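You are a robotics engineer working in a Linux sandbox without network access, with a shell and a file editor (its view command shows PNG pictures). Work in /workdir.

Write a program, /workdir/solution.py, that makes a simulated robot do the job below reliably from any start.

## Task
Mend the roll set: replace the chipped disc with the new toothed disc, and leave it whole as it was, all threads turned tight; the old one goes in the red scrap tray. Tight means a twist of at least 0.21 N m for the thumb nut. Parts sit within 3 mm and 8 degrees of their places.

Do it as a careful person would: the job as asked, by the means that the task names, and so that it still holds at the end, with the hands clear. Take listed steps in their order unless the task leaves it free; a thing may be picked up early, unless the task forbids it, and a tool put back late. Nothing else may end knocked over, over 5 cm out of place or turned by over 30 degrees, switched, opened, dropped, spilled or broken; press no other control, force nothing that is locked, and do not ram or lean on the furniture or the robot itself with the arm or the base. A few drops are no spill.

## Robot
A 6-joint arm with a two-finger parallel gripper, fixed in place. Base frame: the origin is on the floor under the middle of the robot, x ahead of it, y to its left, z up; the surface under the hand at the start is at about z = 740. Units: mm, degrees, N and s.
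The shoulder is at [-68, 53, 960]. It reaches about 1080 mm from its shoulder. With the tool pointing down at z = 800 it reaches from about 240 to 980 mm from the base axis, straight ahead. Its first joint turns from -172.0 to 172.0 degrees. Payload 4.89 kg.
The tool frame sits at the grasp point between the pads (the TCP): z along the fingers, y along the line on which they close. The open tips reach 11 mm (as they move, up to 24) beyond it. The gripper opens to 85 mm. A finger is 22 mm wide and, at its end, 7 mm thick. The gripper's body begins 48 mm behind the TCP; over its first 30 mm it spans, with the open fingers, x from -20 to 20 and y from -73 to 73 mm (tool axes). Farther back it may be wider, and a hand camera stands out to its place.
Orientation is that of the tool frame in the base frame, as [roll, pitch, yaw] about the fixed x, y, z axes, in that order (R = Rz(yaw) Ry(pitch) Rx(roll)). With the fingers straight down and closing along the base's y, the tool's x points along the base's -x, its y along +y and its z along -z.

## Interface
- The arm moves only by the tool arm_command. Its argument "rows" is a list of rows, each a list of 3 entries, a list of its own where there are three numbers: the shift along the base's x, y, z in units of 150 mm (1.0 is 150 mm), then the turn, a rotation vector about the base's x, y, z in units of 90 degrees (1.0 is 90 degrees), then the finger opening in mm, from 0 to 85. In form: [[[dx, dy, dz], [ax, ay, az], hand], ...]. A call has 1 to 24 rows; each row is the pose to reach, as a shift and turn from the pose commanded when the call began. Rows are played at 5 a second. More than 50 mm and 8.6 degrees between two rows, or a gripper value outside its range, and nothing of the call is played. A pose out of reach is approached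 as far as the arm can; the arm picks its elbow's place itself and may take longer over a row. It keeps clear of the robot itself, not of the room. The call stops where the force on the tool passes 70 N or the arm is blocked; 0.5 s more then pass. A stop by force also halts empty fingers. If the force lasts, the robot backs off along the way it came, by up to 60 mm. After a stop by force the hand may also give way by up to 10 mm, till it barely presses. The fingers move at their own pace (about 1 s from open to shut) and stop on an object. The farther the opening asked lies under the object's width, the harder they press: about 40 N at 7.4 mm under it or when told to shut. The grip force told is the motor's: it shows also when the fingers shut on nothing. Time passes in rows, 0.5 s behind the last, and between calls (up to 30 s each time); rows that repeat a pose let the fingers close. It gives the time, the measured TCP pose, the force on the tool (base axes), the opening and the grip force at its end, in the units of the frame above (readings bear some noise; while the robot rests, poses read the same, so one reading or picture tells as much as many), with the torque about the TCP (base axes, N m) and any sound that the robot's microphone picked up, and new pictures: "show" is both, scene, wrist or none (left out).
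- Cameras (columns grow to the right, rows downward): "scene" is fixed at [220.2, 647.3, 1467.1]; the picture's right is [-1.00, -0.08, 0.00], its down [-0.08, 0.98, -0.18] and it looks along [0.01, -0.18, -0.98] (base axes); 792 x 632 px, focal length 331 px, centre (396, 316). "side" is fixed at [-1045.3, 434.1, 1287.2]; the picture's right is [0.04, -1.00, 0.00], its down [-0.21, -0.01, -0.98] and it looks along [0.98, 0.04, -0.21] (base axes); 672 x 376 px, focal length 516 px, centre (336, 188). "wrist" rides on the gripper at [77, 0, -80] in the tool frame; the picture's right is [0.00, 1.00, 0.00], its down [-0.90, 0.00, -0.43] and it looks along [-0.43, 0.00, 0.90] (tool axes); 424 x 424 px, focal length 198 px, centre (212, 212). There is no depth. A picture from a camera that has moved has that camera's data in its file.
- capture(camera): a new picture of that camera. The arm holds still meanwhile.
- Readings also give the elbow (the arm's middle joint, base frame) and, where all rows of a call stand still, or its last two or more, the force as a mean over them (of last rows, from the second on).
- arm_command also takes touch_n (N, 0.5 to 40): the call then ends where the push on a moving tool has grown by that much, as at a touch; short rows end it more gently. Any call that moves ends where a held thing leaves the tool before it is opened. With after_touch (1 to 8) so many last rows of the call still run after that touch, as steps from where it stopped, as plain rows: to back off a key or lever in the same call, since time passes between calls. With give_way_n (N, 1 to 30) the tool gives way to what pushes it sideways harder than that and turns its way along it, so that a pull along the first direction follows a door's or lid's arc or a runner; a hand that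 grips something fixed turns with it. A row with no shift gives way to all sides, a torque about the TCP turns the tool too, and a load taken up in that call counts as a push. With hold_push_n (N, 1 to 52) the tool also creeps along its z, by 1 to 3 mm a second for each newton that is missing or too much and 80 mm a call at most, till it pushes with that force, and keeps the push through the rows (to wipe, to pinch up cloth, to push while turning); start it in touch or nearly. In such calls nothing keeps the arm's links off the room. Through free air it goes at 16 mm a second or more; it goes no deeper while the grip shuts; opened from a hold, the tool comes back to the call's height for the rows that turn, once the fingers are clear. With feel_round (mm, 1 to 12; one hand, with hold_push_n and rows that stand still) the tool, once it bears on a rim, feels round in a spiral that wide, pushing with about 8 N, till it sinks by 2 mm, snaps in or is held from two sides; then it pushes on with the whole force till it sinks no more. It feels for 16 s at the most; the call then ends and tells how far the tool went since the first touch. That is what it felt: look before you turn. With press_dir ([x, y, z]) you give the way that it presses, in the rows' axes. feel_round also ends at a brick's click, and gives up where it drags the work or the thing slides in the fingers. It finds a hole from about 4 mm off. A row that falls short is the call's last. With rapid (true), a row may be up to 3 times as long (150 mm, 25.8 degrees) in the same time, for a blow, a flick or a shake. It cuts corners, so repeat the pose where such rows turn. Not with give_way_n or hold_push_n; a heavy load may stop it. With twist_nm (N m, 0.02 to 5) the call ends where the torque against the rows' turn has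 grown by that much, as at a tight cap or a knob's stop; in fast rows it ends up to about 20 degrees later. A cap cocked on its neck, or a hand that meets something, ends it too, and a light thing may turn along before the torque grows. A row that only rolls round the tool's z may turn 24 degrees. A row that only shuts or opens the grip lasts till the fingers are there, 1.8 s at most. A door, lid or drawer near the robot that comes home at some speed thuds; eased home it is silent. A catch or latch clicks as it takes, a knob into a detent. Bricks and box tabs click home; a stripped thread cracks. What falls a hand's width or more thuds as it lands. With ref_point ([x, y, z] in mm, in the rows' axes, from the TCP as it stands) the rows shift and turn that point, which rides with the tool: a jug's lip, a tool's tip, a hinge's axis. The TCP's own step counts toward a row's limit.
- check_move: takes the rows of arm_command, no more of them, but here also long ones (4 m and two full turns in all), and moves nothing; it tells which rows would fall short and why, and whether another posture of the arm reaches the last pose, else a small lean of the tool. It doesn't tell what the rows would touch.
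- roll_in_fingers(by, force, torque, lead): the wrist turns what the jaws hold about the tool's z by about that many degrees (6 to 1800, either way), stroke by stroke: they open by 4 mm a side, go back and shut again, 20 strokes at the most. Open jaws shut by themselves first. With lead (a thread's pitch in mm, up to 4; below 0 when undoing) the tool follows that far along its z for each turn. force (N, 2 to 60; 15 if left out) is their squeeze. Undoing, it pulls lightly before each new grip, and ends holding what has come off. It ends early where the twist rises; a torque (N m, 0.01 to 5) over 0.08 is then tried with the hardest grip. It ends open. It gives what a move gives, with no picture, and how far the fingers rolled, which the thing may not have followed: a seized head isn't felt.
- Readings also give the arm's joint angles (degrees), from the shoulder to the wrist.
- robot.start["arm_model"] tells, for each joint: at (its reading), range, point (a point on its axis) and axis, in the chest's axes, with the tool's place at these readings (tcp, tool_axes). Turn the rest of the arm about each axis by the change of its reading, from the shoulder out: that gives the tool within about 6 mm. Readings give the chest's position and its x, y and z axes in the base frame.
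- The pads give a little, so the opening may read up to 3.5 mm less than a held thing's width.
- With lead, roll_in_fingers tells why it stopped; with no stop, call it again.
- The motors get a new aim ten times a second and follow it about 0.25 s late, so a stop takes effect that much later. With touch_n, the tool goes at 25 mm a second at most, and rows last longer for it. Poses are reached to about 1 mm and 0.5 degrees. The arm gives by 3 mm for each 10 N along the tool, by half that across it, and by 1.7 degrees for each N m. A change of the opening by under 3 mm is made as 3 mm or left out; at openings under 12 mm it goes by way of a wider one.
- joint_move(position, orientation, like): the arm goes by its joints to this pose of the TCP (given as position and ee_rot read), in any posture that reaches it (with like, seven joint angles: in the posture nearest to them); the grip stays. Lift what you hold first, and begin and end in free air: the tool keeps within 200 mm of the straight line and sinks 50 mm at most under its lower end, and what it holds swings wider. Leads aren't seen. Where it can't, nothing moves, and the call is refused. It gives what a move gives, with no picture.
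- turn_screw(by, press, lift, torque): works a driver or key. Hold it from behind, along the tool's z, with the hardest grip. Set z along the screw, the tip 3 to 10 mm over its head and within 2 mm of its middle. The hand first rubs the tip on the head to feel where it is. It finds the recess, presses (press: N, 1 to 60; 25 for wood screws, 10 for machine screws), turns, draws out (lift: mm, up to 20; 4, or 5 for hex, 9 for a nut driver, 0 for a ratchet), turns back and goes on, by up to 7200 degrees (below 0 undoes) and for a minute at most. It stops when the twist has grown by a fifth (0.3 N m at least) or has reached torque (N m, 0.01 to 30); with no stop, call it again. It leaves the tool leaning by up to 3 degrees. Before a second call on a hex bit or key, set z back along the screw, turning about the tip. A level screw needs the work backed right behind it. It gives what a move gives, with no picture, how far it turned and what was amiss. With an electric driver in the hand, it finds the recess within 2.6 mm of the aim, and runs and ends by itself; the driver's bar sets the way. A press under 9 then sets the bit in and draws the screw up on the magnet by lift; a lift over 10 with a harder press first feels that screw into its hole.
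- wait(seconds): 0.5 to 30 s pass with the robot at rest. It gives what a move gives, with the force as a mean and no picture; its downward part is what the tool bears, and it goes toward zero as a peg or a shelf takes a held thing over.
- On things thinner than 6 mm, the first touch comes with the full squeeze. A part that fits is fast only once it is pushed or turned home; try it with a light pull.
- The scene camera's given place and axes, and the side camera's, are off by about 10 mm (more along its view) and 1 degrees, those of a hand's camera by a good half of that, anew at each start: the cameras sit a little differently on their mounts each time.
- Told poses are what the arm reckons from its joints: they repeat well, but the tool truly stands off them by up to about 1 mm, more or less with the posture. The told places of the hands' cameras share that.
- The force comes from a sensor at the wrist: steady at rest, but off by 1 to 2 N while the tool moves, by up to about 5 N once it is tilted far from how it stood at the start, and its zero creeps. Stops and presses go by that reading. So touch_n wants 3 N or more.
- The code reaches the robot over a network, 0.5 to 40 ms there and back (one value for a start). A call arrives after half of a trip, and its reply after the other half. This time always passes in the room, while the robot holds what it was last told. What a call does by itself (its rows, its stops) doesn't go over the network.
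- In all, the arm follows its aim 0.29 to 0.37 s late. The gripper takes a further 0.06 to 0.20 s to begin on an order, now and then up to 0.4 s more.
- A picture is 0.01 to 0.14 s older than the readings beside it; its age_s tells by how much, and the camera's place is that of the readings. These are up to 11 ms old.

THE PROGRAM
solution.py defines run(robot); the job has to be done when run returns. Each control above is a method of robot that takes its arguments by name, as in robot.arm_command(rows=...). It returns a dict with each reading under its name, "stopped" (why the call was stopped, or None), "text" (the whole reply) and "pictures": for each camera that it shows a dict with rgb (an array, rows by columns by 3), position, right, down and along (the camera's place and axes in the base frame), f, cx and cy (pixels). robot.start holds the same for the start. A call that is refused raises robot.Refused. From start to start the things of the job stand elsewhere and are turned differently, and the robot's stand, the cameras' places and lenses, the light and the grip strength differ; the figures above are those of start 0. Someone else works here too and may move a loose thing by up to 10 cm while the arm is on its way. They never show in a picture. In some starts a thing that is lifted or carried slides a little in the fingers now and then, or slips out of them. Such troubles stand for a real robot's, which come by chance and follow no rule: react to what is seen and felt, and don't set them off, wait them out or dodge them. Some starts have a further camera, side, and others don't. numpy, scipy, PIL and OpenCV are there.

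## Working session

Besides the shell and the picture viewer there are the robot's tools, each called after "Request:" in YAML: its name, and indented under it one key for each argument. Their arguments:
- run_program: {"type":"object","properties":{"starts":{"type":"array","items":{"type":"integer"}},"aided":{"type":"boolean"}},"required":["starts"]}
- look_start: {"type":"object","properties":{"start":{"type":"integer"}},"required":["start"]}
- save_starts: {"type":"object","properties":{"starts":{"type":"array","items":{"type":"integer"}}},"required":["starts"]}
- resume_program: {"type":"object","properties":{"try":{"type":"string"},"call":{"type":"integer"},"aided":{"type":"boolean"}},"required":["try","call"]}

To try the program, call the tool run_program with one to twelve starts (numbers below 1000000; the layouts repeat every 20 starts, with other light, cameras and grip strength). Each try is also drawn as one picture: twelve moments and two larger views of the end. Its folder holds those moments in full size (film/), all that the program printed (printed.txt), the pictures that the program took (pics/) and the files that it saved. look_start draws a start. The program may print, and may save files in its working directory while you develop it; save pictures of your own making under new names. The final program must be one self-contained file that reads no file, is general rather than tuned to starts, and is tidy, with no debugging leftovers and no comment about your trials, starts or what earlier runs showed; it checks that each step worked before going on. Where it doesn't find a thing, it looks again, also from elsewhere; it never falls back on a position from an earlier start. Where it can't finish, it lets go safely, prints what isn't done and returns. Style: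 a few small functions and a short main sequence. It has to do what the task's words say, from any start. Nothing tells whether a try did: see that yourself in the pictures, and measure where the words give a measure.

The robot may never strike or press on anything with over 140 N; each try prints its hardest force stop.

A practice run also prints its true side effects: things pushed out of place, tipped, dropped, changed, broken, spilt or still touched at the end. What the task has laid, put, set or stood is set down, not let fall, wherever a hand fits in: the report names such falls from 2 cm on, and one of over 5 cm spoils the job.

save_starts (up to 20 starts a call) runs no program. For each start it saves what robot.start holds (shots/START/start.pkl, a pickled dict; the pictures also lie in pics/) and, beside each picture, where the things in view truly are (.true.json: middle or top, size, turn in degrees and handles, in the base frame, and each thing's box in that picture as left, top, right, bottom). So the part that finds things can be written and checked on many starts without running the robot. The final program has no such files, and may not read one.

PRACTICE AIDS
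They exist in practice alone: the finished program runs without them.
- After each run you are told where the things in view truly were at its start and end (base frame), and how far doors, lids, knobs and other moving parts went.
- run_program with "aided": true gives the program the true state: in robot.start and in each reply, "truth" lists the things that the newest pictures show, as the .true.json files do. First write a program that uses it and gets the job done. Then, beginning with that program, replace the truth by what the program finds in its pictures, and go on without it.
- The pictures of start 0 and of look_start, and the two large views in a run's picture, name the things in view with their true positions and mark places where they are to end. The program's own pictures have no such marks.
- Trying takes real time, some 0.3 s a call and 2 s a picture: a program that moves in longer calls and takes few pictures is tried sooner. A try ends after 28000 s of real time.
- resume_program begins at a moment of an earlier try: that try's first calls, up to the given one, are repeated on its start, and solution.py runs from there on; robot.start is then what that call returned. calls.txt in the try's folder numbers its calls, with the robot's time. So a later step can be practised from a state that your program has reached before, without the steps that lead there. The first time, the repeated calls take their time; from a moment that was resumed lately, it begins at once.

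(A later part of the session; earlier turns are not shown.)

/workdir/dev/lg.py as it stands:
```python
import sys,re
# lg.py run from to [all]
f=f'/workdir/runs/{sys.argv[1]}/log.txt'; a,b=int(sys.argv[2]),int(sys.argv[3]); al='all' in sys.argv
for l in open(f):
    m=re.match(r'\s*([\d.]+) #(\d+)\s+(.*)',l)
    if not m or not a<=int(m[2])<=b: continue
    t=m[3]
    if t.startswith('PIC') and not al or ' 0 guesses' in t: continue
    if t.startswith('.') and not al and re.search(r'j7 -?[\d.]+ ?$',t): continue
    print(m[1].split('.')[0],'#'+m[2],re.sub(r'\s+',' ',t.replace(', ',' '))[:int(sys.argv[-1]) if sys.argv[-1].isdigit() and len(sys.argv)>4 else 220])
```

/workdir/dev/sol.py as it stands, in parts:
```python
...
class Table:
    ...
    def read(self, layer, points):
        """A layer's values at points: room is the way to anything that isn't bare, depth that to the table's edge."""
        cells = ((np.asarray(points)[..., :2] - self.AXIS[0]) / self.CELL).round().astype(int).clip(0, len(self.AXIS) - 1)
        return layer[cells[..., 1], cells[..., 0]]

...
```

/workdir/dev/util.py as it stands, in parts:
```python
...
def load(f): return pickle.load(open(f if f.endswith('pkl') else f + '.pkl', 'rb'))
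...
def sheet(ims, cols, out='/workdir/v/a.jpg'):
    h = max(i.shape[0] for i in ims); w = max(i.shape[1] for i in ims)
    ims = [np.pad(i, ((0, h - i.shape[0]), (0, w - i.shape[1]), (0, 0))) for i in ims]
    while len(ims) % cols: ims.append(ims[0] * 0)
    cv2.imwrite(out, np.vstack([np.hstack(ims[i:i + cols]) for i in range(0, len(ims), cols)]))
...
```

Request:
run_program:
  starts: [610,611,612,613,614,615,616,617]

```text
start 610: the program ran to its end; ended at 2955 s after 486 calls; force stops 0; side effects: none; picture: runs/037_start610/film.png
truly, at the start (base frame, mm): roll frame middle [557.0, 503.0, 792.0], turned -43.0 degrees; drive gear middle [543.0, 517.0, 761.0], turned -43.0 degrees; drive gear middle [572.0, 490.0, 761.0], turned -33.0 degrees; toothed disc middle [543.0, 517.0, 771.0], turned -43.0 degrees; toothed disc middle [460.0, 675.0, 745.0], turned -166.0 degrees; toothed disc middle [543.0, 517.0, 791.0], turned -43.0 degrees; bearing plate middle [557.0, 503.0, 810.0], turned -43.0 degrees; hand crank middle [524.0, 496.0, 842.0], turned -42.0 degrees; thumb nut middle [501.0, 554.0, 814.0], turned -43.0 degrees; thumb nut middle [613.0, 452.0, 814.0], turned -43.0 degrees; chipped disc middle [572.0, 489.0, 781.0], turned -33.0 degrees; red scrap tray top [825.0, 458.0, 744.0], turned -77.0 degrees
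truly, at the end (base frame, mm): roll frame middle [557.0, 503.0, 792.0], turned -43.0 degrees; drive gear middle [543.0, 517.0, 761.0], turned -43.0 degrees; drive gear middle [572.0, 490.0, 761.0], turned -33.0 degrees; toothed disc middle [543.0, 517.0, 771.0], turned -43.0 degrees; toothed disc middle [460.0, 675.0, 745.0], turned -166.0 degrees; toothed disc middle [543.0, 517.0, 791.0], turned -43.0 degrees; bearing plate middle [557.0, 503.0, 810.0], turned -43.0 degrees; hand crank middle [463.0, 513.0, 760.0], turned -136.0 degrees; thumb nut middle [501.0, 554.0, 814.0], turned -43.0 degrees; thumb nut middle [613.0, 452.0, 814.0], turned -43.0 degrees; chipped disc middle [572.0, 490.0, 781.0], turned -33.0 degrees; red scrap tray top [825.0, 458.0, 744.0], turned -77.0 degrees; leaflet middle [631.0, 780.0, 873.0], turned -49.0 degrees
hand crank: it slipped from the fingers; trying again
hand crank: the hand crank is not seen from close by; trying again
hand crank: the hand crank is not seen from close by; trying again
hand crank: the hand crank is not seen from close by; trying again
hand crank: the hand crank is not seen from close by; trying again
hand crank: the hand crank is not seen from close by; trying again
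hand crank: the hand crank is not seen from close by; trying again
hand crank: the hand crank is not seen from close by; trying again
hand crank: the hand crank is not seen from close by; trying again
hand crank: the hand crank is not seen from close by; trying again
hand crank: the hand crank is not seen from close by; trying again
hand crank: the hand crank is not seen from close by; trying again
hand crank: the hand crank is not seen from close by; trying again
hand crank: the hand crank is not seen from close by; trying again
Stopped: the hand crank could not be moved. Not done: park the hand crank, park the left thumb nut, park the right thumb nut, park the bearing plate, park the upper disc, park the spacing collar, scrap the chipped disc, install the new disc, install the spacing collar, install the upper disc, install the bearing plate, install the right thumb nut, install the left thumb nut, install the hand crank
end t 2955.2 cpu 2267

start 611: the program ran to its end; ended at 972 s after 453 calls; force stops 0; side effects: none; picture: runs/037_start611/film.png
truly, at the start (base frame, mm): roll frame middle [598.0, 460.0, 792.0], turned -57.0 degrees; drive gear middle [588.0, 477.0, 761.0], turned -57.0 degrees; drive gear middle [609.0, 443.0, 761.0], turned -47.0 degrees; toothed disc middle [588.0, 477.0, 771.0], turned -57.0 degrees; spacing collar middle [609.0, 443.0, 771.0], turned -47.0 degrees; spacing collar middle [588.0, 477.0, 781.0], turned -57.0 degrees; toothed disc middle [372.0, 414.0, 745.0], turned -104.0 degrees; toothed disc middle [588.0, 477.0, 791.0], turned -57.0 degrees; spacing collar middle [609.0, 443.0, 791.0], turned -47.0 degrees; bearing plate middle [598.0, 460.0, 810.0], turned -57.0 degrees; hand crank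 middle [565.0, 462.0, 842.0], turned -57.0 degrees; thumb nut middle [557.0, 524.0, 814.0], turned -57.0 degrees; thumb nut middle [640.0, 396.0, 814.0], turned -57.0 degrees; chipped disc middle [609.0, 443.0, 781.0], turned -47.0 degrees; red scrap tray top [871.0, 374.0, 744.0], turned -24.0 degrees
truly, at the end (base frame, mm): roll frame middle [598.0, 460.0, 792.0], turned -57.0 degrees; drive gear middle [588.0, 477.0, 761.0], turned -57.0 degrees; drive gear middle [609.0, 443.0, 761.0], turned -47.0 degrees; toothed disc middle [588.0, 477.0, 771.0], turned -57.0 degrees; spacing collar middle [609.0, 443.0, 771.0], turned -47.0 degrees; spacing collar middle [588.0, 477.0, 781.0], turned -57.0 degrees; toothed disc middle [372.0, 414.0, 745.0], turned -104.0 degrees; toothed disc middle [570.0, 231.0, 745.0], turned -96.0 degrees; spacing collar middle [429.0, 499.0, 745.0], turned -126.0 degrees; bearing plate middle [370.0, 600.0, 753.0], turned -117.0 degrees; hand crank middle [468.0, 285.0, 760.0], turned -55.0 degrees; thumb nut middle [479.0, 410.0, 747.0], turned -128.0 degrees; thumb nut middle [670.0, 280.0, 747.0], turned -138.0 degrees; chipped disc middle [845.0, 360.0, 749.0], turned -17.0 degrees; red scrap tray top [871.0, 370.0, 744.0], turned -22.0 degrees; scrap tray middle [871.0, 370.0, 752.0], turned -22.0 degrees
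bearing plate: it slipped from the fingers; trying again
bearing plate: it slipped from the fingers; trying again
upper disc: it slipped from the fingers; trying again
upper disc: it slipped from the fingers; trying again
chipped disc: it slipped from the fingers; trying again
chipped disc: it slipped from the fingers; trying again
chipped disc: the fingers met something on their way down; trying again
chipped disc: the fingers met something on their way down; trying again
chipped disc: the fingers met something on their way down; trying again
chipped disc: the fingers met something on their way down; trying again
chipped disc: the fingers met something on their way down; trying again
chipped disc: the fingers met something on their way down; trying again
chipped disc: the fingers met something on their way down; trying again
chipped disc: the fingers met something on their way down; trying again
chipped disc: the fingers met something on their way down; trying again
chipped disc: the fingers met something on their way down; trying again
chipped disc: the fingers met something on their way down; trying again
chipped disc: the fingers met something on their way down; trying again
Stopped: the chipped disc could not be moved. Not done: scrap the chipped disc, install the new disc, install the spacing collar, install the upper disc, install the bearing plate, install the right thumb nut, install the left thumb nut, install the hand crank
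end t 972.0 cpu 227

start 612: the program ran to its end; ended at 1251 s after 702 calls; force stops 0; side effects: none; picture: runs/037_start612/film.png
truly, at the start (base frame, mm): roll frame middle [425.0, 535.0, 792.0], turned -35.0 degrees; drive gear middle [409.0, 547.0, 761.0], turned -35.0 degrees; drive gear middle [442.0, 524.0, 761.0], turned -25.0 degrees; toothed disc middle [409.0, 547.0, 771.0], turned -35.0 degrees; toothed disc middle [309.0, 727.0, 745.0], turned -69.0 degrees; toothed disc middle [409.0, 547.0, 791.0], turned -35.0 degrees; bearing plate middle [425.0, 535.0, 810.0], turned -35.0 degrees; hand crank middle [393.0, 524.0, 842.0], turned -35.0 degrees; thumb nut middle [363.0, 579.0, 814.0], turned -35.0 degrees; thumb nut middle [488.0, 492.0, 814.0], turned -35.0 degrees; chipped disc middle [442.0, 524.0, 781.0], turned -25.0 degrees; red scrap tray top [648.0, 396.0, 744.0], turned -57.0 degrees; scrap tray middle [648.0, 396.0, 752.0], turned -57.0 degrees
truly, at the end (base frame, mm): roll frame middle [425.0, 535.0, 792.0], turned -35.0 degrees; drive gear middle [409.0, 547.0, 761.0], turned -35.0 degrees; drive gear middle [442.0, 524.0, 761.0], turned -25.0 degrees; toothed disc middle [409.0, 547.0, 771.0], turned -35.0 degrees; toothed disc middle [442.0, 524.0, 781.0], turned -145.0 degrees; toothed disc middle [409.0, 547.0, 791.0], turned -35.0 degrees; bearing plate middle [425.0, 536.0, 810.0], turned 145.0 degrees; hand crank middle [393.0, 524.0, 842.0], turned -35.0 degrees; thumb nut middle [363.0, 579.0, 814.0], turned -31.0 degrees; thumb nut middle [488.0, 492.0, 814.0], turned -9.0 degrees; chipped disc middle [649.0, 396.0, 749.0], turned -86.0 degrees; red scrap tray top [648.0, 396.0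, 744.0], turned -57.0 degrees; leaflet middle [614.0, 776.0, 873.0], turned -32.0 degrees; scrap tray middle [648.0, 396.0, 752.0], turned -57.0 degrees
spacing collar: it slipped from the fingers; trying again
chipped disc: it slipped from the fingers; trying again
chipped disc: it slipped from the fingers; trying again
chipped disc: it does not lie square in the fingers; trying again
new disc: it slipped from the fingers; trying again
new disc: it slipped from the fingers; trying again
new disc: it has slid in the fingers; trying again
new disc: it slipped from the fingers; trying again
bearing plate: it slipped from the fingers; trying again
bearing plate: it slipped from the fingers; trying again
bearing plate: it has slid in the fingers; trying again
bearing plate: it slipped from the fingers; trying again
right thumb nut: tight at 0.35 N m
left thumb nut: it slipped from the fingers; trying again
left thumb nut: tight at 0.48 N m
end t 1251.3 cpu 165

start 613: the program ran to its end; ended at 1234 s after 646 calls; force stops 0; side effects: none; picture: runs/037_start613/film.png
truly, at the start (base frame, mm): roll frame middle [507.0, 477.0, 792.0], turned -53.0 degrees; drive gear middle [495.0, 493.0, 761.0], turned -53.0 degrees; drive gear middle [519.0, 461.0, 761.0], turned -43.0 degrees; toothed disc middle [495.0, 493.0, 771.0], turned -53.0 degrees; spacing collar middle [495.0, 493.0, 781.0], turned -53.0 degrees; toothed disc middle [433.0, 859.0, 745.0], turned 89.0 degrees; toothed disc middle [495.0, 493.0, 791.0], turned -53.0 degrees; bearing plate middle [507.0, 477.0, 810.0], turned -53.0 degrees; hand crank middle [473.0, 476.0, 842.0], turned -53.0 degrees; thumb nut middle [461.0, 537.0, 814.0], turned -53.0 degrees; thumb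 nut middle [553.0, 416.0, 814.0], turned -53.0 degrees; chipped disc middle [519.0, 461.0, 781.0], turned -43.0 degrees; red scrap tray top [713.0, 325.0, 744.0], turned -31.0 degrees
truly, at the end (base frame, mm): roll frame middle [507.0, 477.0, 792.0], turned -53.0 degrees; drive gear middle [495.0, 492.0, 761.0], turned -53.0 degrees; drive gear middle [519.0, 461.0, 761.0], turned -43.0 degrees; toothed disc middle [495.0, 492.0, 771.0], turned -53.0 degrees; spacing collar middle [495.0, 492.0, 781.0], turned -53.0 degrees; toothed disc middle [519.0, 460.0, 781.0], turned -103.0 degrees; toothed disc middle [495.0, 492.0, 791.0], turned -53.0 degrees; bearing plate middle [507.0, 476.0, 810.0], turned -53.0 degrees; hand crank middle [473.0, 476.0, 842.0], turned -53.0 degrees; thumb nut middle [461.0, 537.0, 814.0], turned -60.0 degrees; thumb nut middle [553.0, 416.0, 814.0], turned -152.0 degrees; chipped disc middle [712.0, 325.0, 749.0], turned -148.0 degrees; red scrap tray top [713.0, 325.0, 744.0], turned -31.0 degrees; scrap tray middle [713.0, 325.0, 752.0], turned -31.0 degrees; leaflet middle [807.0, 714.0, 873.0], turned -53.0 degrees
hand crank: it slipped from the fingers; trying again
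bearing plate: it slipped from the fingers; trying again
spacing collar: it slipped from the fingers; trying again
spacing collar: it slipped from the fingers; trying again
new disc: it had to be taken with a leaning hand; trying again
new disc: it slipped from the fingers; trying again
right thumb nut: it slipped from the fingers; trying again
right thumb nut: it slipped from the fingers; trying again
right thumb nut: tight at 0.36 N m
left thumb nut: tight at 0.39 N m
end t 1233.7 cpu 178

start 614: the program ran to its end; ended at 902 s after 493 calls; force stops 0; side effects: none; picture: runs/037_start614/film.png
truly, at the start (base frame, mm): roll frame middle [361.0, 528.0, 792.0], turned -100.0 degrees; drive gear middle [365.0, 548.0, 761.0], turned -100.0 degrees; drive gear middle [358.0, 508.0, 761.0], turned -90.0 degrees; toothed disc middle [365.0, 548.0, 771.0], turned -100.0 degrees; toothed disc middle [151.0, 780.0, 745.0], turned -30.0 degrees; toothed disc middle [365.0, 548.0, 791.0], turned -100.0 degrees; bearing plate middle [361.0, 528.0, 810.0], turned -100.0 degrees; hand crank middle [338.0, 552.0, 842.0], turned -100.0 degrees; thumb nut middle [374.0, 603.0, 814.0], turned -100.0 degrees; thumb nut middle [348.0, 453.0, 814.0], turned -100.0 degrees; chipped disc middle [358.0, 508.0, 781.0], turned -90.0 degrees; red scrap tray top [597.0, 407.0, 744.0], turned -41.0 degrees; leaflet middle [481.0, 773.0, 873.0], turned -53.0 degrees; scrap tray middle [597.0, 407.0, 752.0], turned -41.0 degrees
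truly, at the end (base frame, mm): roll frame middle [361.0, 528.0, 792.0], turned -100.0 degrees; drive gear middle [364.0, 548.0, 761.0], turned -100.0 degrees; drive gear middle [358.0, 508.0, 761.0], turned -90.0 degrees; toothed disc middle [364.0, 548.0, 771.0], turned -100.0 degrees; toothed disc middle [358.0, 508.0, 781.0], turned -30.0 degrees; toothed disc middle [365.0, 548.0, 791.0], turned -99.0 degrees; bearing plate middle [361.0, 528.0, 810.0], turned -100.0 degrees; hand crank middle [337.0, 552.0, 842.0], turned -100.0 degrees; thumb nut middle [374.0, 603.0, 814.0], turned -162.0 degrees; thumb nut middle [348.0, 453.0, 814.0], turned -132.0 degrees; chipped disc middle [598.0, 407.0, 749.0], turned -143.0 degrees; red scrap tray top [596.0, 407.0, 744.0], turned -41.0 degrees; leaflet middle [481.0, 773.0, 873.0], turned -53.0 degrees; scrap tray middle [596.0, 407.0, 752.0], turned -41.0 degrees
hand crank: it slipped from the fingers; trying again
right thumb nut: it slipped from the fingers; trying again
upper disc: it slipped from the fingers; trying again
right thumb nut: tight at 0.38 N m
left thumb nut: tight at 0.36 N m
end t 901.6 cpu 119

start 615: the program ran to its end; ended at 1595 s after 761 calls; force stops 0; side effects: rolls chipped was dropped, not set down; chipped disc was let fall 12 cm into its place; picture: runs/037_start615/film.png
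truly, at the start (base frame, mm): roll frame middle [448.0, 651.0, 792.0], turned -63.0 degrees; drive gear middle [439.0, 669.0, 761.0], turned -63.0 degrees; drive gear middle [457.0, 633.0, 761.0], turned -53.0 degrees; toothed disc middle [439.0, 669.0, 771.0], turned -63.0 degrees; toothed disc middle [259.0, 801.0, 745.0], turned 178.0 degrees; toothed disc middle [439.0, 669.0, 791.0], turned -63.0 degrees; bearing plate middle [448.0, 651.0, 810.0], turned -63.0 degrees; hand crank middle [414.0, 656.0, 842.0], turned -63.0 degrees; thumb nut middle [413.0, 719.0, 814.0], turned -63.0 degrees; thumb nut middle [482.0, 583.0, 814.0], turned -63.0 degrees; chipped disc middle [457.0, 633.0, 781.0], turned -53.0 degrees; red scrap tray top [559.0, 350.0, 744.0], turned -82.0 degrees; scrap tray middle [559.0, 350.0, 752.0], turned -82.0 degrees
truly, at the end (base frame, mm): roll frame middle [448.0, 651.0, 792.0], turned -63.0 degrees; drive gear middle [438.0, 669.0, 761.0], turned -63.0 degrees; drive gear middle [457.0, 633.0, 761.0], turned -53.0 degrees; toothed disc middle [438.0, 669.0, 771.0], turned -63.0 degrees; spacing collar middle [438.0, 669.0, 781.0], turned -63.0 degrees; toothed disc middle [457.0, 633.0, 781.0], turned 7.0 degrees; toothed disc middle [360.0, 380.0, 745.0], turned -128.0 degrees; spacing collar middle [477.0, 614.0, 771.0], turned -168.0 degrees; bearing plate middle [141.0, 580.0, 753.0], turned -98.0 degrees; hand crank middle [299.0, 506.0, 760.0], turned -25.0 degrees; thumb nut middle [400.0, 479.0, 747.0], turned -143.0 degrees; thumb nut middle [290.0, 680.0, 747.0], turned 59.0 degrees; chipped disc middle [558.0, 350.0, 749.0], turned -145.0 degrees; red scrap tray top [558.0, 350.0, 744.0], turned -82.0 degrees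; leaflet middle [609.0, 775.0, 873.0], turned -42.0 degrees; scrap tray middle [558.0, 350.0, 752.0], turned -82.0 degrees
right thumb nut: it slipped from the fingers; trying again
right thumb nut: it slipped from the fingers; trying again
chipped disc: it slipped from the fingers; trying again
chipped disc: it slipped from the fingers; trying again
chipped disc: it does not lie square in the fingers; trying again
new disc: it slipped from the fingers; trying again
spacing collar: it slipped from the fingers; trying again
spacing collar: the spacing collar is not seen from close by; trying again
spacing collar: the spacing collar is not seen from close by; trying again
spacing collar: the spacing collar is not seen from close by; trying again
spacing collar: the spacing collar is not seen from close by; trying again
spacing collar: the spacing collar is not seen from close by; trying again
spacing collar: the spacing collar is not seen from close by; trying again
spacing collar: the spacing collar is not seen from close by; trying again
spacing collar: it is no longer where it was; trying again
spacing collar: it is no longer where it was; trying again
spacing collar: the spacing collar is not seen from close by; trying again
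spacing collar: the spacing collar is not seen from close by; trying again
spacing collar: the spacing collar is not seen from close by; trying again
spacing collar: the spacing collar is not seen from close by; trying again
Stopped: the spacing collar could not be moved. Not done: install the spacing collar, install the upper disc, install the bearing plate, install the right thumb nut, install the left thumb nut, install the hand crank
end t 1595.4 cpu 557

start 616: the program ran to its end; ended at 1548 s after 592 calls; force stops 0; side effects: none; picture: runs/037_start616/film.png
truly, at the start (base frame, mm): roll frame middle [672.0, 192.0, 792.0], turned -89.0 degrees; drive gear middle [671.0, 212.0, 761.0], turned -89.0 degrees; drive gear middle [672.0, 172.0, 761.0], turned -79.0 degrees; toothed disc middle [671.0, 212.0, 771.0], turned -89.0 degrees; toothed disc middle [524.0, 231.0, 745.0], turned -179.0 degrees; toothed disc middle [671.0, 212.0, 791.0], turned -89.0 degrees; bearing plate middle [672.0, 192.0, 810.0], turned -89.0 degrees; hand crank middle [644.0, 211.0, 842.0], turned -89.0 degrees; thumb nut middle [671.0, 268.0, 814.0], turned -89.0 degrees; thumb nut middle [672.0, 116.0, 814.0], turned -89.0 degrees; chipped disc middle [672.0, 172.0, 781.0], turned -79.0 degrees; red scrap tray top [555.0, -8.0, 744.0], turned -113.0 degrees; scrap tray middle [555.0, -8.0, 752.0], turned -113.0 degrees
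truly, at the end (base frame, mm): roll frame middle [672.0, 192.0, 792.0], turned -89.0 degrees; drive gear middle [671.0, 212.0, 761.0], turned -89.0 degrees; drive gear middle [672.0, 172.0, 761.0], turned -79.0 degrees; toothed disc middle [671.0, 212.0, 771.0], turned -89.0 degrees; spacing collar middle [672.0, 172.0, 771.0], turned -79.0 degrees; spacing collar middle [671.0, 212.0, 781.0], turned -89.0 degrees; toothed disc middle [524.0, 231.0, 745.0], turned -179.0 degrees; toothed disc middle [671.0, 411.0, 745.0], turned 34.0 degrees; spacing collar middle [471.0, 330.0, 745.0], turned -141.0 degrees; bearing plate middle [761.0, -80.0, 753.0], turned 173.0 degrees; hand crank middle [360.0, 273.0, 760.0], turned -48.0 degrees; thumb nut middle [481.0, 130.0, 747.0], turned -164.0 degrees; thumb nut middle [570.0, 350.0, 747.0], turned -133.0 degrees; chipped disc middle [585.0, -9.0, 760.0], turned -84.0 degrees; red scrap tray top [555.0, -8.0, 744.0], turned -113.0 degrees; scrap tray middle [555.0, -8.0, 752.0], turned -113.0 degrees
upper disc: it slipped from the fingers; trying again
chipped disc: it slipped from the fingers; trying again
chipped disc: it slipped from the fingers; trying again
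chipped disc: the chipped disc is not seen from close by; trying again
chipped disc: the chipped disc is not seen from close by; trying again
chipped disc: the chipped disc is not seen from close by; trying again
chipped disc: the chipped disc is not seen from close by; trying again
chipped disc: the chipped disc is not seen from close by; trying again
chipped disc: the chipped disc is not seen from close by; trying again
chipped disc: the chipped disc is not seen from close by; trying again
chipped disc: the chipped disc is not seen from close by; trying again
chipped disc: the chipped disc is not seen from close by; trying again
chipped disc: the chipped disc is not seen from close by; trying again
chipped disc: the chipped disc is not seen from close by; trying again
chipped disc: the chipped disc is not seen from close by; trying again
Stopped: the chipped disc could not be moved. Not done: scrap the chipped disc, install the new disc, install the spacing collar, install the upper disc, install the bearing plate, install the right thumb nut, install the left thumb nut, install the hand crank
end t 1547.7 cpu 804

start 617: the program ran to its end; ended at 1464 s after 765 calls; force stops 0; side effects: none; picture: runs/037_start617/film.png
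truly, at the start (base frame, mm): roll frame middle [436.0, 426.0, 792.0], turned 13.0 degrees; drive gear middle [416.0, 422.0, 761.0], turned 13.0 degrees; drive gear middle [455.0, 431.0, 761.0], turned 23.0 degrees; toothed disc middle [416.0, 422.0, 771.0], turned 13.0 degrees; spacing collar middle [416.0, 422.0, 781.0], turned 13.0 degrees; toothed disc middle [351.0, 615.0, 745.0], turned 138.0 degrees; toothed disc middle [416.0, 422.0, 791.0], turned 13.0 degrees; bearing plate middle [436.0, 426.0, 810.0], turned 13.0 degrees; hand crank middle [423.0, 395.0, 842.0], turned 13.0 degrees; thumb nut middle [362.0, 409.0, 814.0], turned 13.0 degrees; thumb nut middle [510.0, 444.0, 814.0], turned 13.0 degrees; chipped disc middle [455.0, 431.0, 781.0], turned 23.0 degrees; red scrap tray top [568.0, 270.0, 744.0], turned -75.0 degrees; scrap tray middle [568.0, 270.0, 752.0], turned -75.0 degrees
truly, at the end (base frame, mm): roll frame middle [436.0, 426.0, 792.0], turned 13.0 degrees; drive gear middle [416.0, 422.0, 761.0], turned 13.0 degrees; drive gear middle [455.0, 431.0, 761.0], turned 23.0 degrees; toothed disc middle [416.0, 422.0, 771.0], turned 13.0 degrees; spacing collar middle [416.0, 422.0, 781.0], turned 13.0 degrees; toothed disc middle [456.0, 431.0, 781.0], turned 83.0 degrees; toothed disc middle [416.0, 421.0, 791.0], turned 13.0 degrees; bearing plate middle [436.0, 426.0, 810.0], turned 13.0 degrees; hand crank middle [422.0, 395.0, 842.0], turned 13.0 degrees; thumb nut middle [362.0, 409.0, 814.0], turned -45.0 degrees; thumb nut middle [510.0, 444.0, 814.0], turned 42.0 degrees; chipped disc middle [569.0, 270.0, 749.0], turned 28.0 degrees; red scrap tray top [568.0, 270.0, 744.0], turned -75.0 degrees; leaflet middle [593.0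, 656.0, 873.0], turned -46.0 degrees; scrap tray middle [568.0, 270.0, 752.0], turned -75.0 degrees
right thumb nut: it slipped from the fingers; trying again
right thumb nut: it slipped from the fingers; trying again
right thumb nut: it slipped from the fingers; trying again
upper disc: it slipped from the fingers; trying again
upper disc: it slipped from the fingers; trying again
upper disc: it slipped from the fingers; trying again
new disc: it is no longer where it was; trying again
bearing plate: it does not go onto its seat; trying again
bearing plate: it slipped from the fingers; trying again
bearing plate: it slipped from the fingers; trying again
bearing plate: it slipped from the fingers; trying again
right thumb nut: tight at 0.38 N m
left thumb nut: it slipped from the fingers; trying again
left thumb nut: it slipped from the fingers; trying again
left thumb nut: tight at 0.36 N m
end t 1463.7 cpu 208
```

```bash
cd /workdir/dev; grep -c DROP ../runs/037_*/log.txt | tr '\n' ' '; echo; n=$(grep "DROP" ../runs/037_start610/log.txt | head -1 | sed 's/.*#\([0-9]*\).*/\1/'); python3 lg.py 037_start610 $n $((n+26)) all 120 | grep -v "on_seat\|roll frame\|last moved\|PIC" | cut -c1-120 | head -34; echo ---- 615; grep "chipped" ../runs/037_start615/log.txt | grep -v "sightings\|on_seat" | cut -c1-150
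```

```text
../runs/037_start610/log.txt:1 ../runs/037_start611/log.txt:6 ../runs/037_start612/log.txt:7 ../runs/037_start613/log.txt:5 ../runs/037_start614/log.txt:3 ../runs/037_start615/log.txt:6 ../runs/037_start616/log.txt:2 ../runs/037_start617/log.txt:12 
126 #33 . 7 {'touch_n': 25} [542.5 516.3 877.8] [180.0 0.0 -132.5] F [-0.3 0.1 -1.5] T 0.01 w 26.4 32.2 j7 -11.5 
126 #33 > park hand crank
126 #33 DROP hand crank [455.4 409.9 784.8]
128 #34 . 8 [455.4 409.9 784.8] [179.9 0.3 -132.5] F [-0.6 -0.4 -1.2] T 0.01 w 39.5 0.0 j7 -15.1 the held thing left the
128 #34 !! SETBACK park it slipped from the fingers
128 #34 > recover hand crank
129 #35 . 1 [455.4 410.1 784.8] [180.0 0.2 -132.5] F [0.1 -0.2 -1.2] T 0.02 w 39.5 0.1 j7 -15.1 
131 #36 . 6 [454.8 409.8 900.1] [180.0 0.3 -132.5] F [0.4 0.1 -1.8] T -0.01 w 39.5 0.1 j7 -15.1 
132 #37 . 4 [542.7 516.8 899.7] [-179.9 -0.3 -132.5] F [-0.3 -0.3 -1.0] T 0.01 w 39.5 0.0 j7 -11.4 
133 #39 . 1 [542.7 516.6 899.9] [-179.9 -0.2 -132.5] F [-0.5 0.1 -1.0] T 0.01 w 39.5 0.1 j7 -11.4 
133 #40 > pick_loose hand crank
136 #41 . 4 [455.3 409.9 900.0] [-180.0 -0.1 -132.5] F [0.2 -0.4 -1.0] T 0.0 w 39.5 0.0 j7 -15.0 
136 #42 > search hand crank
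146 #43 . 3 [434.1 388.2 1020.5] [179.9 0.0 -134.2] F [-0.1 -1.1 -1.4] T -0.02 w 39.5 0.0 j7 -14.2 
163 #45 . 7 [434.3 388.4 1020.3] [179.9 -0.1 -83.9] F [0.6 -0.2 -1.8] T 0.0 w 39.5 0.1 j7 -64.4 
163 #46 = sightings hand crank 1 guesses 0.54 [ 485.55 531.32 756. -121.43]
179 #47 . 5 [455.7 482.1 899.9] [-179.9 -0.2 -121.4] F [0.0 0.6 -0.8] T -0.02 w 39.5 0.1 j7 -20.3 
179 #48 > search hand crank
189 #49 . 3 [466.1 507.7 1019.7] [-179.8 0.1 -128.6] F [0.1 -0.5 -1.2] T -0.01 w 39.5 0.0 j7 -11.9 
206 #51 . 7 [466.9 507.9 1020.1] [-179.8 0.1 -78.5] F [0.3 -0.3 -0.7] T -0.02 w 39.5 0.1 j7 -62.1 
206 #52 = sightings hand crank 1 guesses 0.47 [ 485.15 528.19 756. -123.15]
206 #52 = sightings hand crank 1 guesses 0.44 [448.39 481.9 740. 50.55]
206 #52 = sightings hand crank 1 guesses 0.49 [ 484.97 527.89 756. -123.16]
206 #52 = sightings hand crank 2 guesses K0 0.53 [445.49 484.67 740. 145.26]
206 #52 = sightings hand crank 2 guesses K0 0.56 [452.28 494.73 740. 144.84] 0.53 [445.63 484.69 740. 144.21]
225 #53 . 18 [453.1 494.7 899.8] [-179.8 0.1 144.7] F [0.2 0.1 -1.4] T 0.0 w 39.5 0.1 j7 74.6 
225 #54 > search hand crank
237 #55 . 11 [433.9 471.2 1020.2] [179.8 0.1 -128.1] F [-0.1 -0.2 -1.6] T 0.0 w 39.5 0.0 j7 -13.3 
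253 #57 . 7 [433.9 471.3 1020.2] [179.9 0.0 -78.6] F [0.4 0.4 -1.0] T -0.01 w 39.5 0.1 j7 -62.8 
253 #58 = sightings hand crank 1 guesses 0.43 [448.47 481.51 740. 50.21]
253 #58 = sightings hand crank 1 guesses 0.46 [ 485.72 528.03 756. -123.74]
253 #58 = sightings hand crank 1 guesses K0 0.58 [451.78 493.87 740. 146.24]
272 #59 . 17 [451.8 493.8 900.0] [-179.8 -0.2 146.1] F [-0.4 -0.3 -0.4] T 0.02 w 39.5 0.1 j7 73.2 
---- 615
 591.9 #284 > transfer chipped disc
 591.9 #284  > pick_seated chipped disc
 600.8 #291   DROP chipped disc [455.8, 633.0, 822.8]
 602.6 #292  > recover chipped disc
 606.7 #298  > pick_seated chipped disc
 617.2 #306  > scrap chipped disc
 625.8 #311   DROP chipped disc [558.4, 350.8, 860.1]
 627.7 #312  > recover chipped disc
 633.5 #318  > pick_loose chipped disc
 658.0 #328  > recover chipped disc
 658.0 #328   > park chipped disc
 671.1 #336  > pick_loose chipped disc
 695.4 #346   = pick_loose chipped disc hold [  0.08   0.02 -23.3    0.1    0.06  -0.08] moved [ 0. -0.  0.  0.  0. -0.] q 0.65
 695.4 #346  > scrap chipped disc
```

```bash
cd /workdir/dev; python3 lg.py 037_start615 310 358 all 120 | grep -v "on_seat\|roll frame\|last moved\|PIC\|tray" | cut -c1-112 | awk 'NR<5 || /touch|>|=|SETB| \. 1 /' | head -48; echo --- 612; grep "DROP chipped" ../runs/037_*/log.txt | cut -c1-120; grep -l "chipped disc: it slipped" ../runs/*/printed.txt | tr '\n' ' '
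```

```text
625 #310 . 1 [581.1 368.1 939.8] [-179.9 -0.1 -144.9] F [-0.2 0.5 -1.0] T -0.01 w 48.1 30.7 j7 -12.0 
625 #311 DROP chipped disc [558.4 350.8 860.1]
627 #312 . 3 [558.4 350.8 860.1] [-179.8 0.2 -144.9] F [-0.2 0.5 0.8] T 0.01 w 60.5 0.1 j7 -12.7 the held thing 
627 #312 !! SETBACK scrap it slipped from the fingers
627 #312 > recover chipped disc
628 #313 . 1 [558.4 350.8 860.1] [-179.8 0.2 -144.9] F [-0.2 0.5 0.5] T 0.01 w 60.5 0.0 j7 -12.7 
633 #317 . 1 [456.2 633.0 899.8] [179.8 -0.2 -53.1] F [-0.4 0.6 0.1] T 0.0 w 60.5 0.0 j7 -79.2 
633 #318 > pick_loose chipped disc
636 #320 = sightings chipped disc 3 guesses 0.73 [568.24 357.28 744. 35.39]
641 #321 . 1 [568.7 357.5 900.2] [-179.9 0.1 -144.6] F [-0.1 0.3 0.0] T 0.01 w 60.5 0.1 j7 -12.7 
646 #322 . 20 {'touch_n': 5} [568.9 357.2 821.7] [-179.7 0.0 -144.4] F [-0.2 0.4 0.3] T 0.01 w 60.5 0.1 j7 -12.8
647 #323 . 5 {'touch_n': 5} [568.7 357.1 802.3] [-179.7 0.0 -144.4] F [0.7 1.0 1.1] T 0.01 w 60.5 0.1 j7 -12.8 
647 #324 = sightings chipped disc 1 guesses 0.76 [ 568.53 357.66 744. -144.54]
654 #325 . 1 [568.8 357.1 802.4] [-179.7 0.0 -144.4] F [0.7 1.0 1.0] T 0.01 w 60.5 0.1 j7 -12.8 
656 #326 . 9 {'touch_n': 5} [567.8 358.0 766.2] [179.8 0.1 -144.4] F [-0.1 0.2 0.4] T 0.01 w 60.5 0.1 j7 -13.0 
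658 #327 . 1 [568.0 357.6 767.2] [179.8 0.1 -144.4] F [0.4 0.5 0.6] T 0.0 w 48.1 30.5 j7 -13.0 
658 #328 !! SETBACK pick_loose it does not lie square in the fingers
658 #328 !! SETBACK pick_loose it does not lie square in the fingers
658 #328 > recover chipped disc
658 #328 > park chipped disc
664 #331 . 1 [239.7 390.1 779.1] [179.7 -0.2 -114.9] F [0.3 1.1 -0.3] T -0.01 w 48.1 30.9 j7 -18.1 
667 #332 . 10 {'touch_n': 4} [239.6 389.5 763.4] [179.7 -0.1 -114.9] F [0.8 0.5 0.7] T -0.01 w 48.1 30.2 j7 -18.
668 #333 . 1 [239.6 389.5 763.4] [179.7 -0.1 -114.9] F [0.6 0.3 0.2] T 0.0 w 59.2 0.0 j7 -18.2 
671 #335 . 1 [239.6 389.6 899.7] [179.7 -0.1 -114.9] F [-0.6 0.5 -0.3] T -0.01 w 59.2 0.1 j7 -18.2 
671 #336 = sightings chipped disc 1 guesses 0.64 [ 239.13 389.42 740. -115.08]
671 #336 > pick_loose chipped disc
674 #337 . 1 [239.5 389.6 899.7] [-180.0 0.2 -114.9] F [-0.9 0.3 -0.2] T -0.02 w 59.2 0.0 j7 -18.1 
674 #338 = sightings chipped disc 1 guesses 0.62 [ 239.08 389.4 740. -115.17]
674 #338 = sightings chipped disc 1 guesses 0.62 [239.08 389.4 740. 4.84]
678 #339 . 1 [239.5 389.6 899.7] [-180.0 0.2 -114.9] F [-1.0 0.2 -0.1] T -0.02 w 59.2 0.1 j7 -18.1 
683 #340 . 20 {'touch_n': 5} [238.7 389.5 822.0] [-180.0 0.1 -115.4] F [0.0 0.5 0.9] T 0.02 w 59.2 0.0 j7 -17.5 
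685 #341 . 6 {'touch_n': 5} [238.5 389.4 798.7] [-180.0 0.1 -115.4] F [-0.1 0.5 0.6] T 0.02 w 59.2 0.2 j7 -17.5 
685 #342 = sightings chipped disc 1 guesses 0.67 [ 239.47 389.76 740. -115.09]
691 #343 . 1 [239.4 389.7 798.5] [-180.0 0.1 -115.4] F [-0.2 0.2 0.8] T 0.0 w 59.2 0.0 j7 -17.5 
694 #344 . 9 {'touch_n': 5} [239.7 390.1 763.2] [180.0 0.1 -115.0] F [-1.2 0.7 0.6] T 0.01 w 59.2 0.0 j7 -18.0 
695 #345 . 1 [239.7 390.1 763.3] [180.0 0.0 -114.9] F [-1.2 0.8 0.5] T 0.02 w 48.1 30.5 j7 -18.0 
695 #346 = pick_loose chipped disc hold [ 0.08 0.02 -23.3 0.1 0.06 -0.08] moved [ 0. -0. 0. 0. 0. -0.] q 0.65
695 #346 > scrap chipped disc
702 #349 . 1 [582.7 367.7 940.0] [179.9 0.0 -144.8] F [-0.2 0.0 -0.9] T -0.02 w 48.1 30.4 j7 -12.2 
702 #350 . 1 [582.7 367.8 940.0] [179.9 0.0 -144.8] F [-0.3 0.4 -0.9] T -0.02 w 48.1 29.9 j7 -12.2 
708 #355 . 10 {'touch_n': 4} [558.3 350.6 767.3] [179.9 0.0 -144.8] F [-1.0 0.3 0.4] T 0.01 w 48.1 30.1 j7 -12.8
709 #356 . 1 [558.3 350.6 767.3] [179.9 0.0 -144.8] F [-0.9 0.1 0.4] T 0.01 w 59.2 0.0 j7 -12.8 
712 #358 . 1 [558.2 350.5 899.8] [179.9 0.0 -144.8] F [-0.2 0.2 0.0] T -0.02 w 59.2 0.0 j7 -12.8 
--- 612
../runs/037_start611/log.txt: 529.2 #260   DROP chipped disc [782.9, 380.3, 798.9]
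../runs/037_start611/log.txt: 571.3 #280   DROP chipped disc [841.0, 359.9, 859.8]
../runs/037_start612/log.txt: 481.8 #230   DROP chipped disc [647.9, 396.2, 783.2]
../runs/037_start615/log.txt: 600.8 #291   DROP chipped disc [455.8, 633.0, 822.8]
../runs/037_start615/log.txt: 625.8 #311   DROP chipped disc [558.4, 350.8, 860.1]
../runs/037_start616/log.txt: 483.8 #223   DROP chipped disc [586.3, -10.3, 799.4]
../runs/037_start617/log.txt: 641.3 #305   DROP chipped disc [569.3, 269.4, 766.9]
../runs/013_start11/printed.txt ../runs/018_start38/printed.txt ../runs/021_start49/printed.txt ../runs/022_start42/printed.txt ../runs/022_start48/printed.txt ../runs/026_start517/printed.txt ../runs/029_start601/printed.txt ../runs/030_start606/printed.txt ../runs/031_start606/printed.txt ../runs/037_start611/printed.txt ../runs/037_start612/printed.txt ../runs/037_start615/printed.txt ../runs/037_start616/printed.txt 
```

```bash
cd /workdir/dev; cat > t63.py <<'EOF'
from util import *
import re
ims=[]
for run,after,k in (('037_start610',38,(0,1,2,3)),('037_start616',None,(0,1,2,3)),('037_start615',None,(0,1,2,3))):
    L=open(f'/workdir/runs/{run}/log.txt').read().split('\n')
    i=max(j for j,l in enumerate(L) if 'DROP' in l or 'SETBACK install it slipped' in l)
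    i=next(j for j in range(i,len(L)) if '> pick_loose' in L[j])
    pics=[int(l.split()[-1]) for l in L[i:] if ' PIC ' in l][:4]; print(run,pics)
    d=load(f'/workdir/runs/{run}/rec')
    ims+=[cv2.imdecode(d['calls'][p][2]['pictures']['wrist']['rgb'],1)[:,:,::-1] for p in pics]
sheet(ims,4)
EOF
python3 t63.py
```

```text
037_start610 [41, 43, 45, 47]
037_start616 [232, 234, 236, 238]
037_start615 [419, 421, 423, 425]
```

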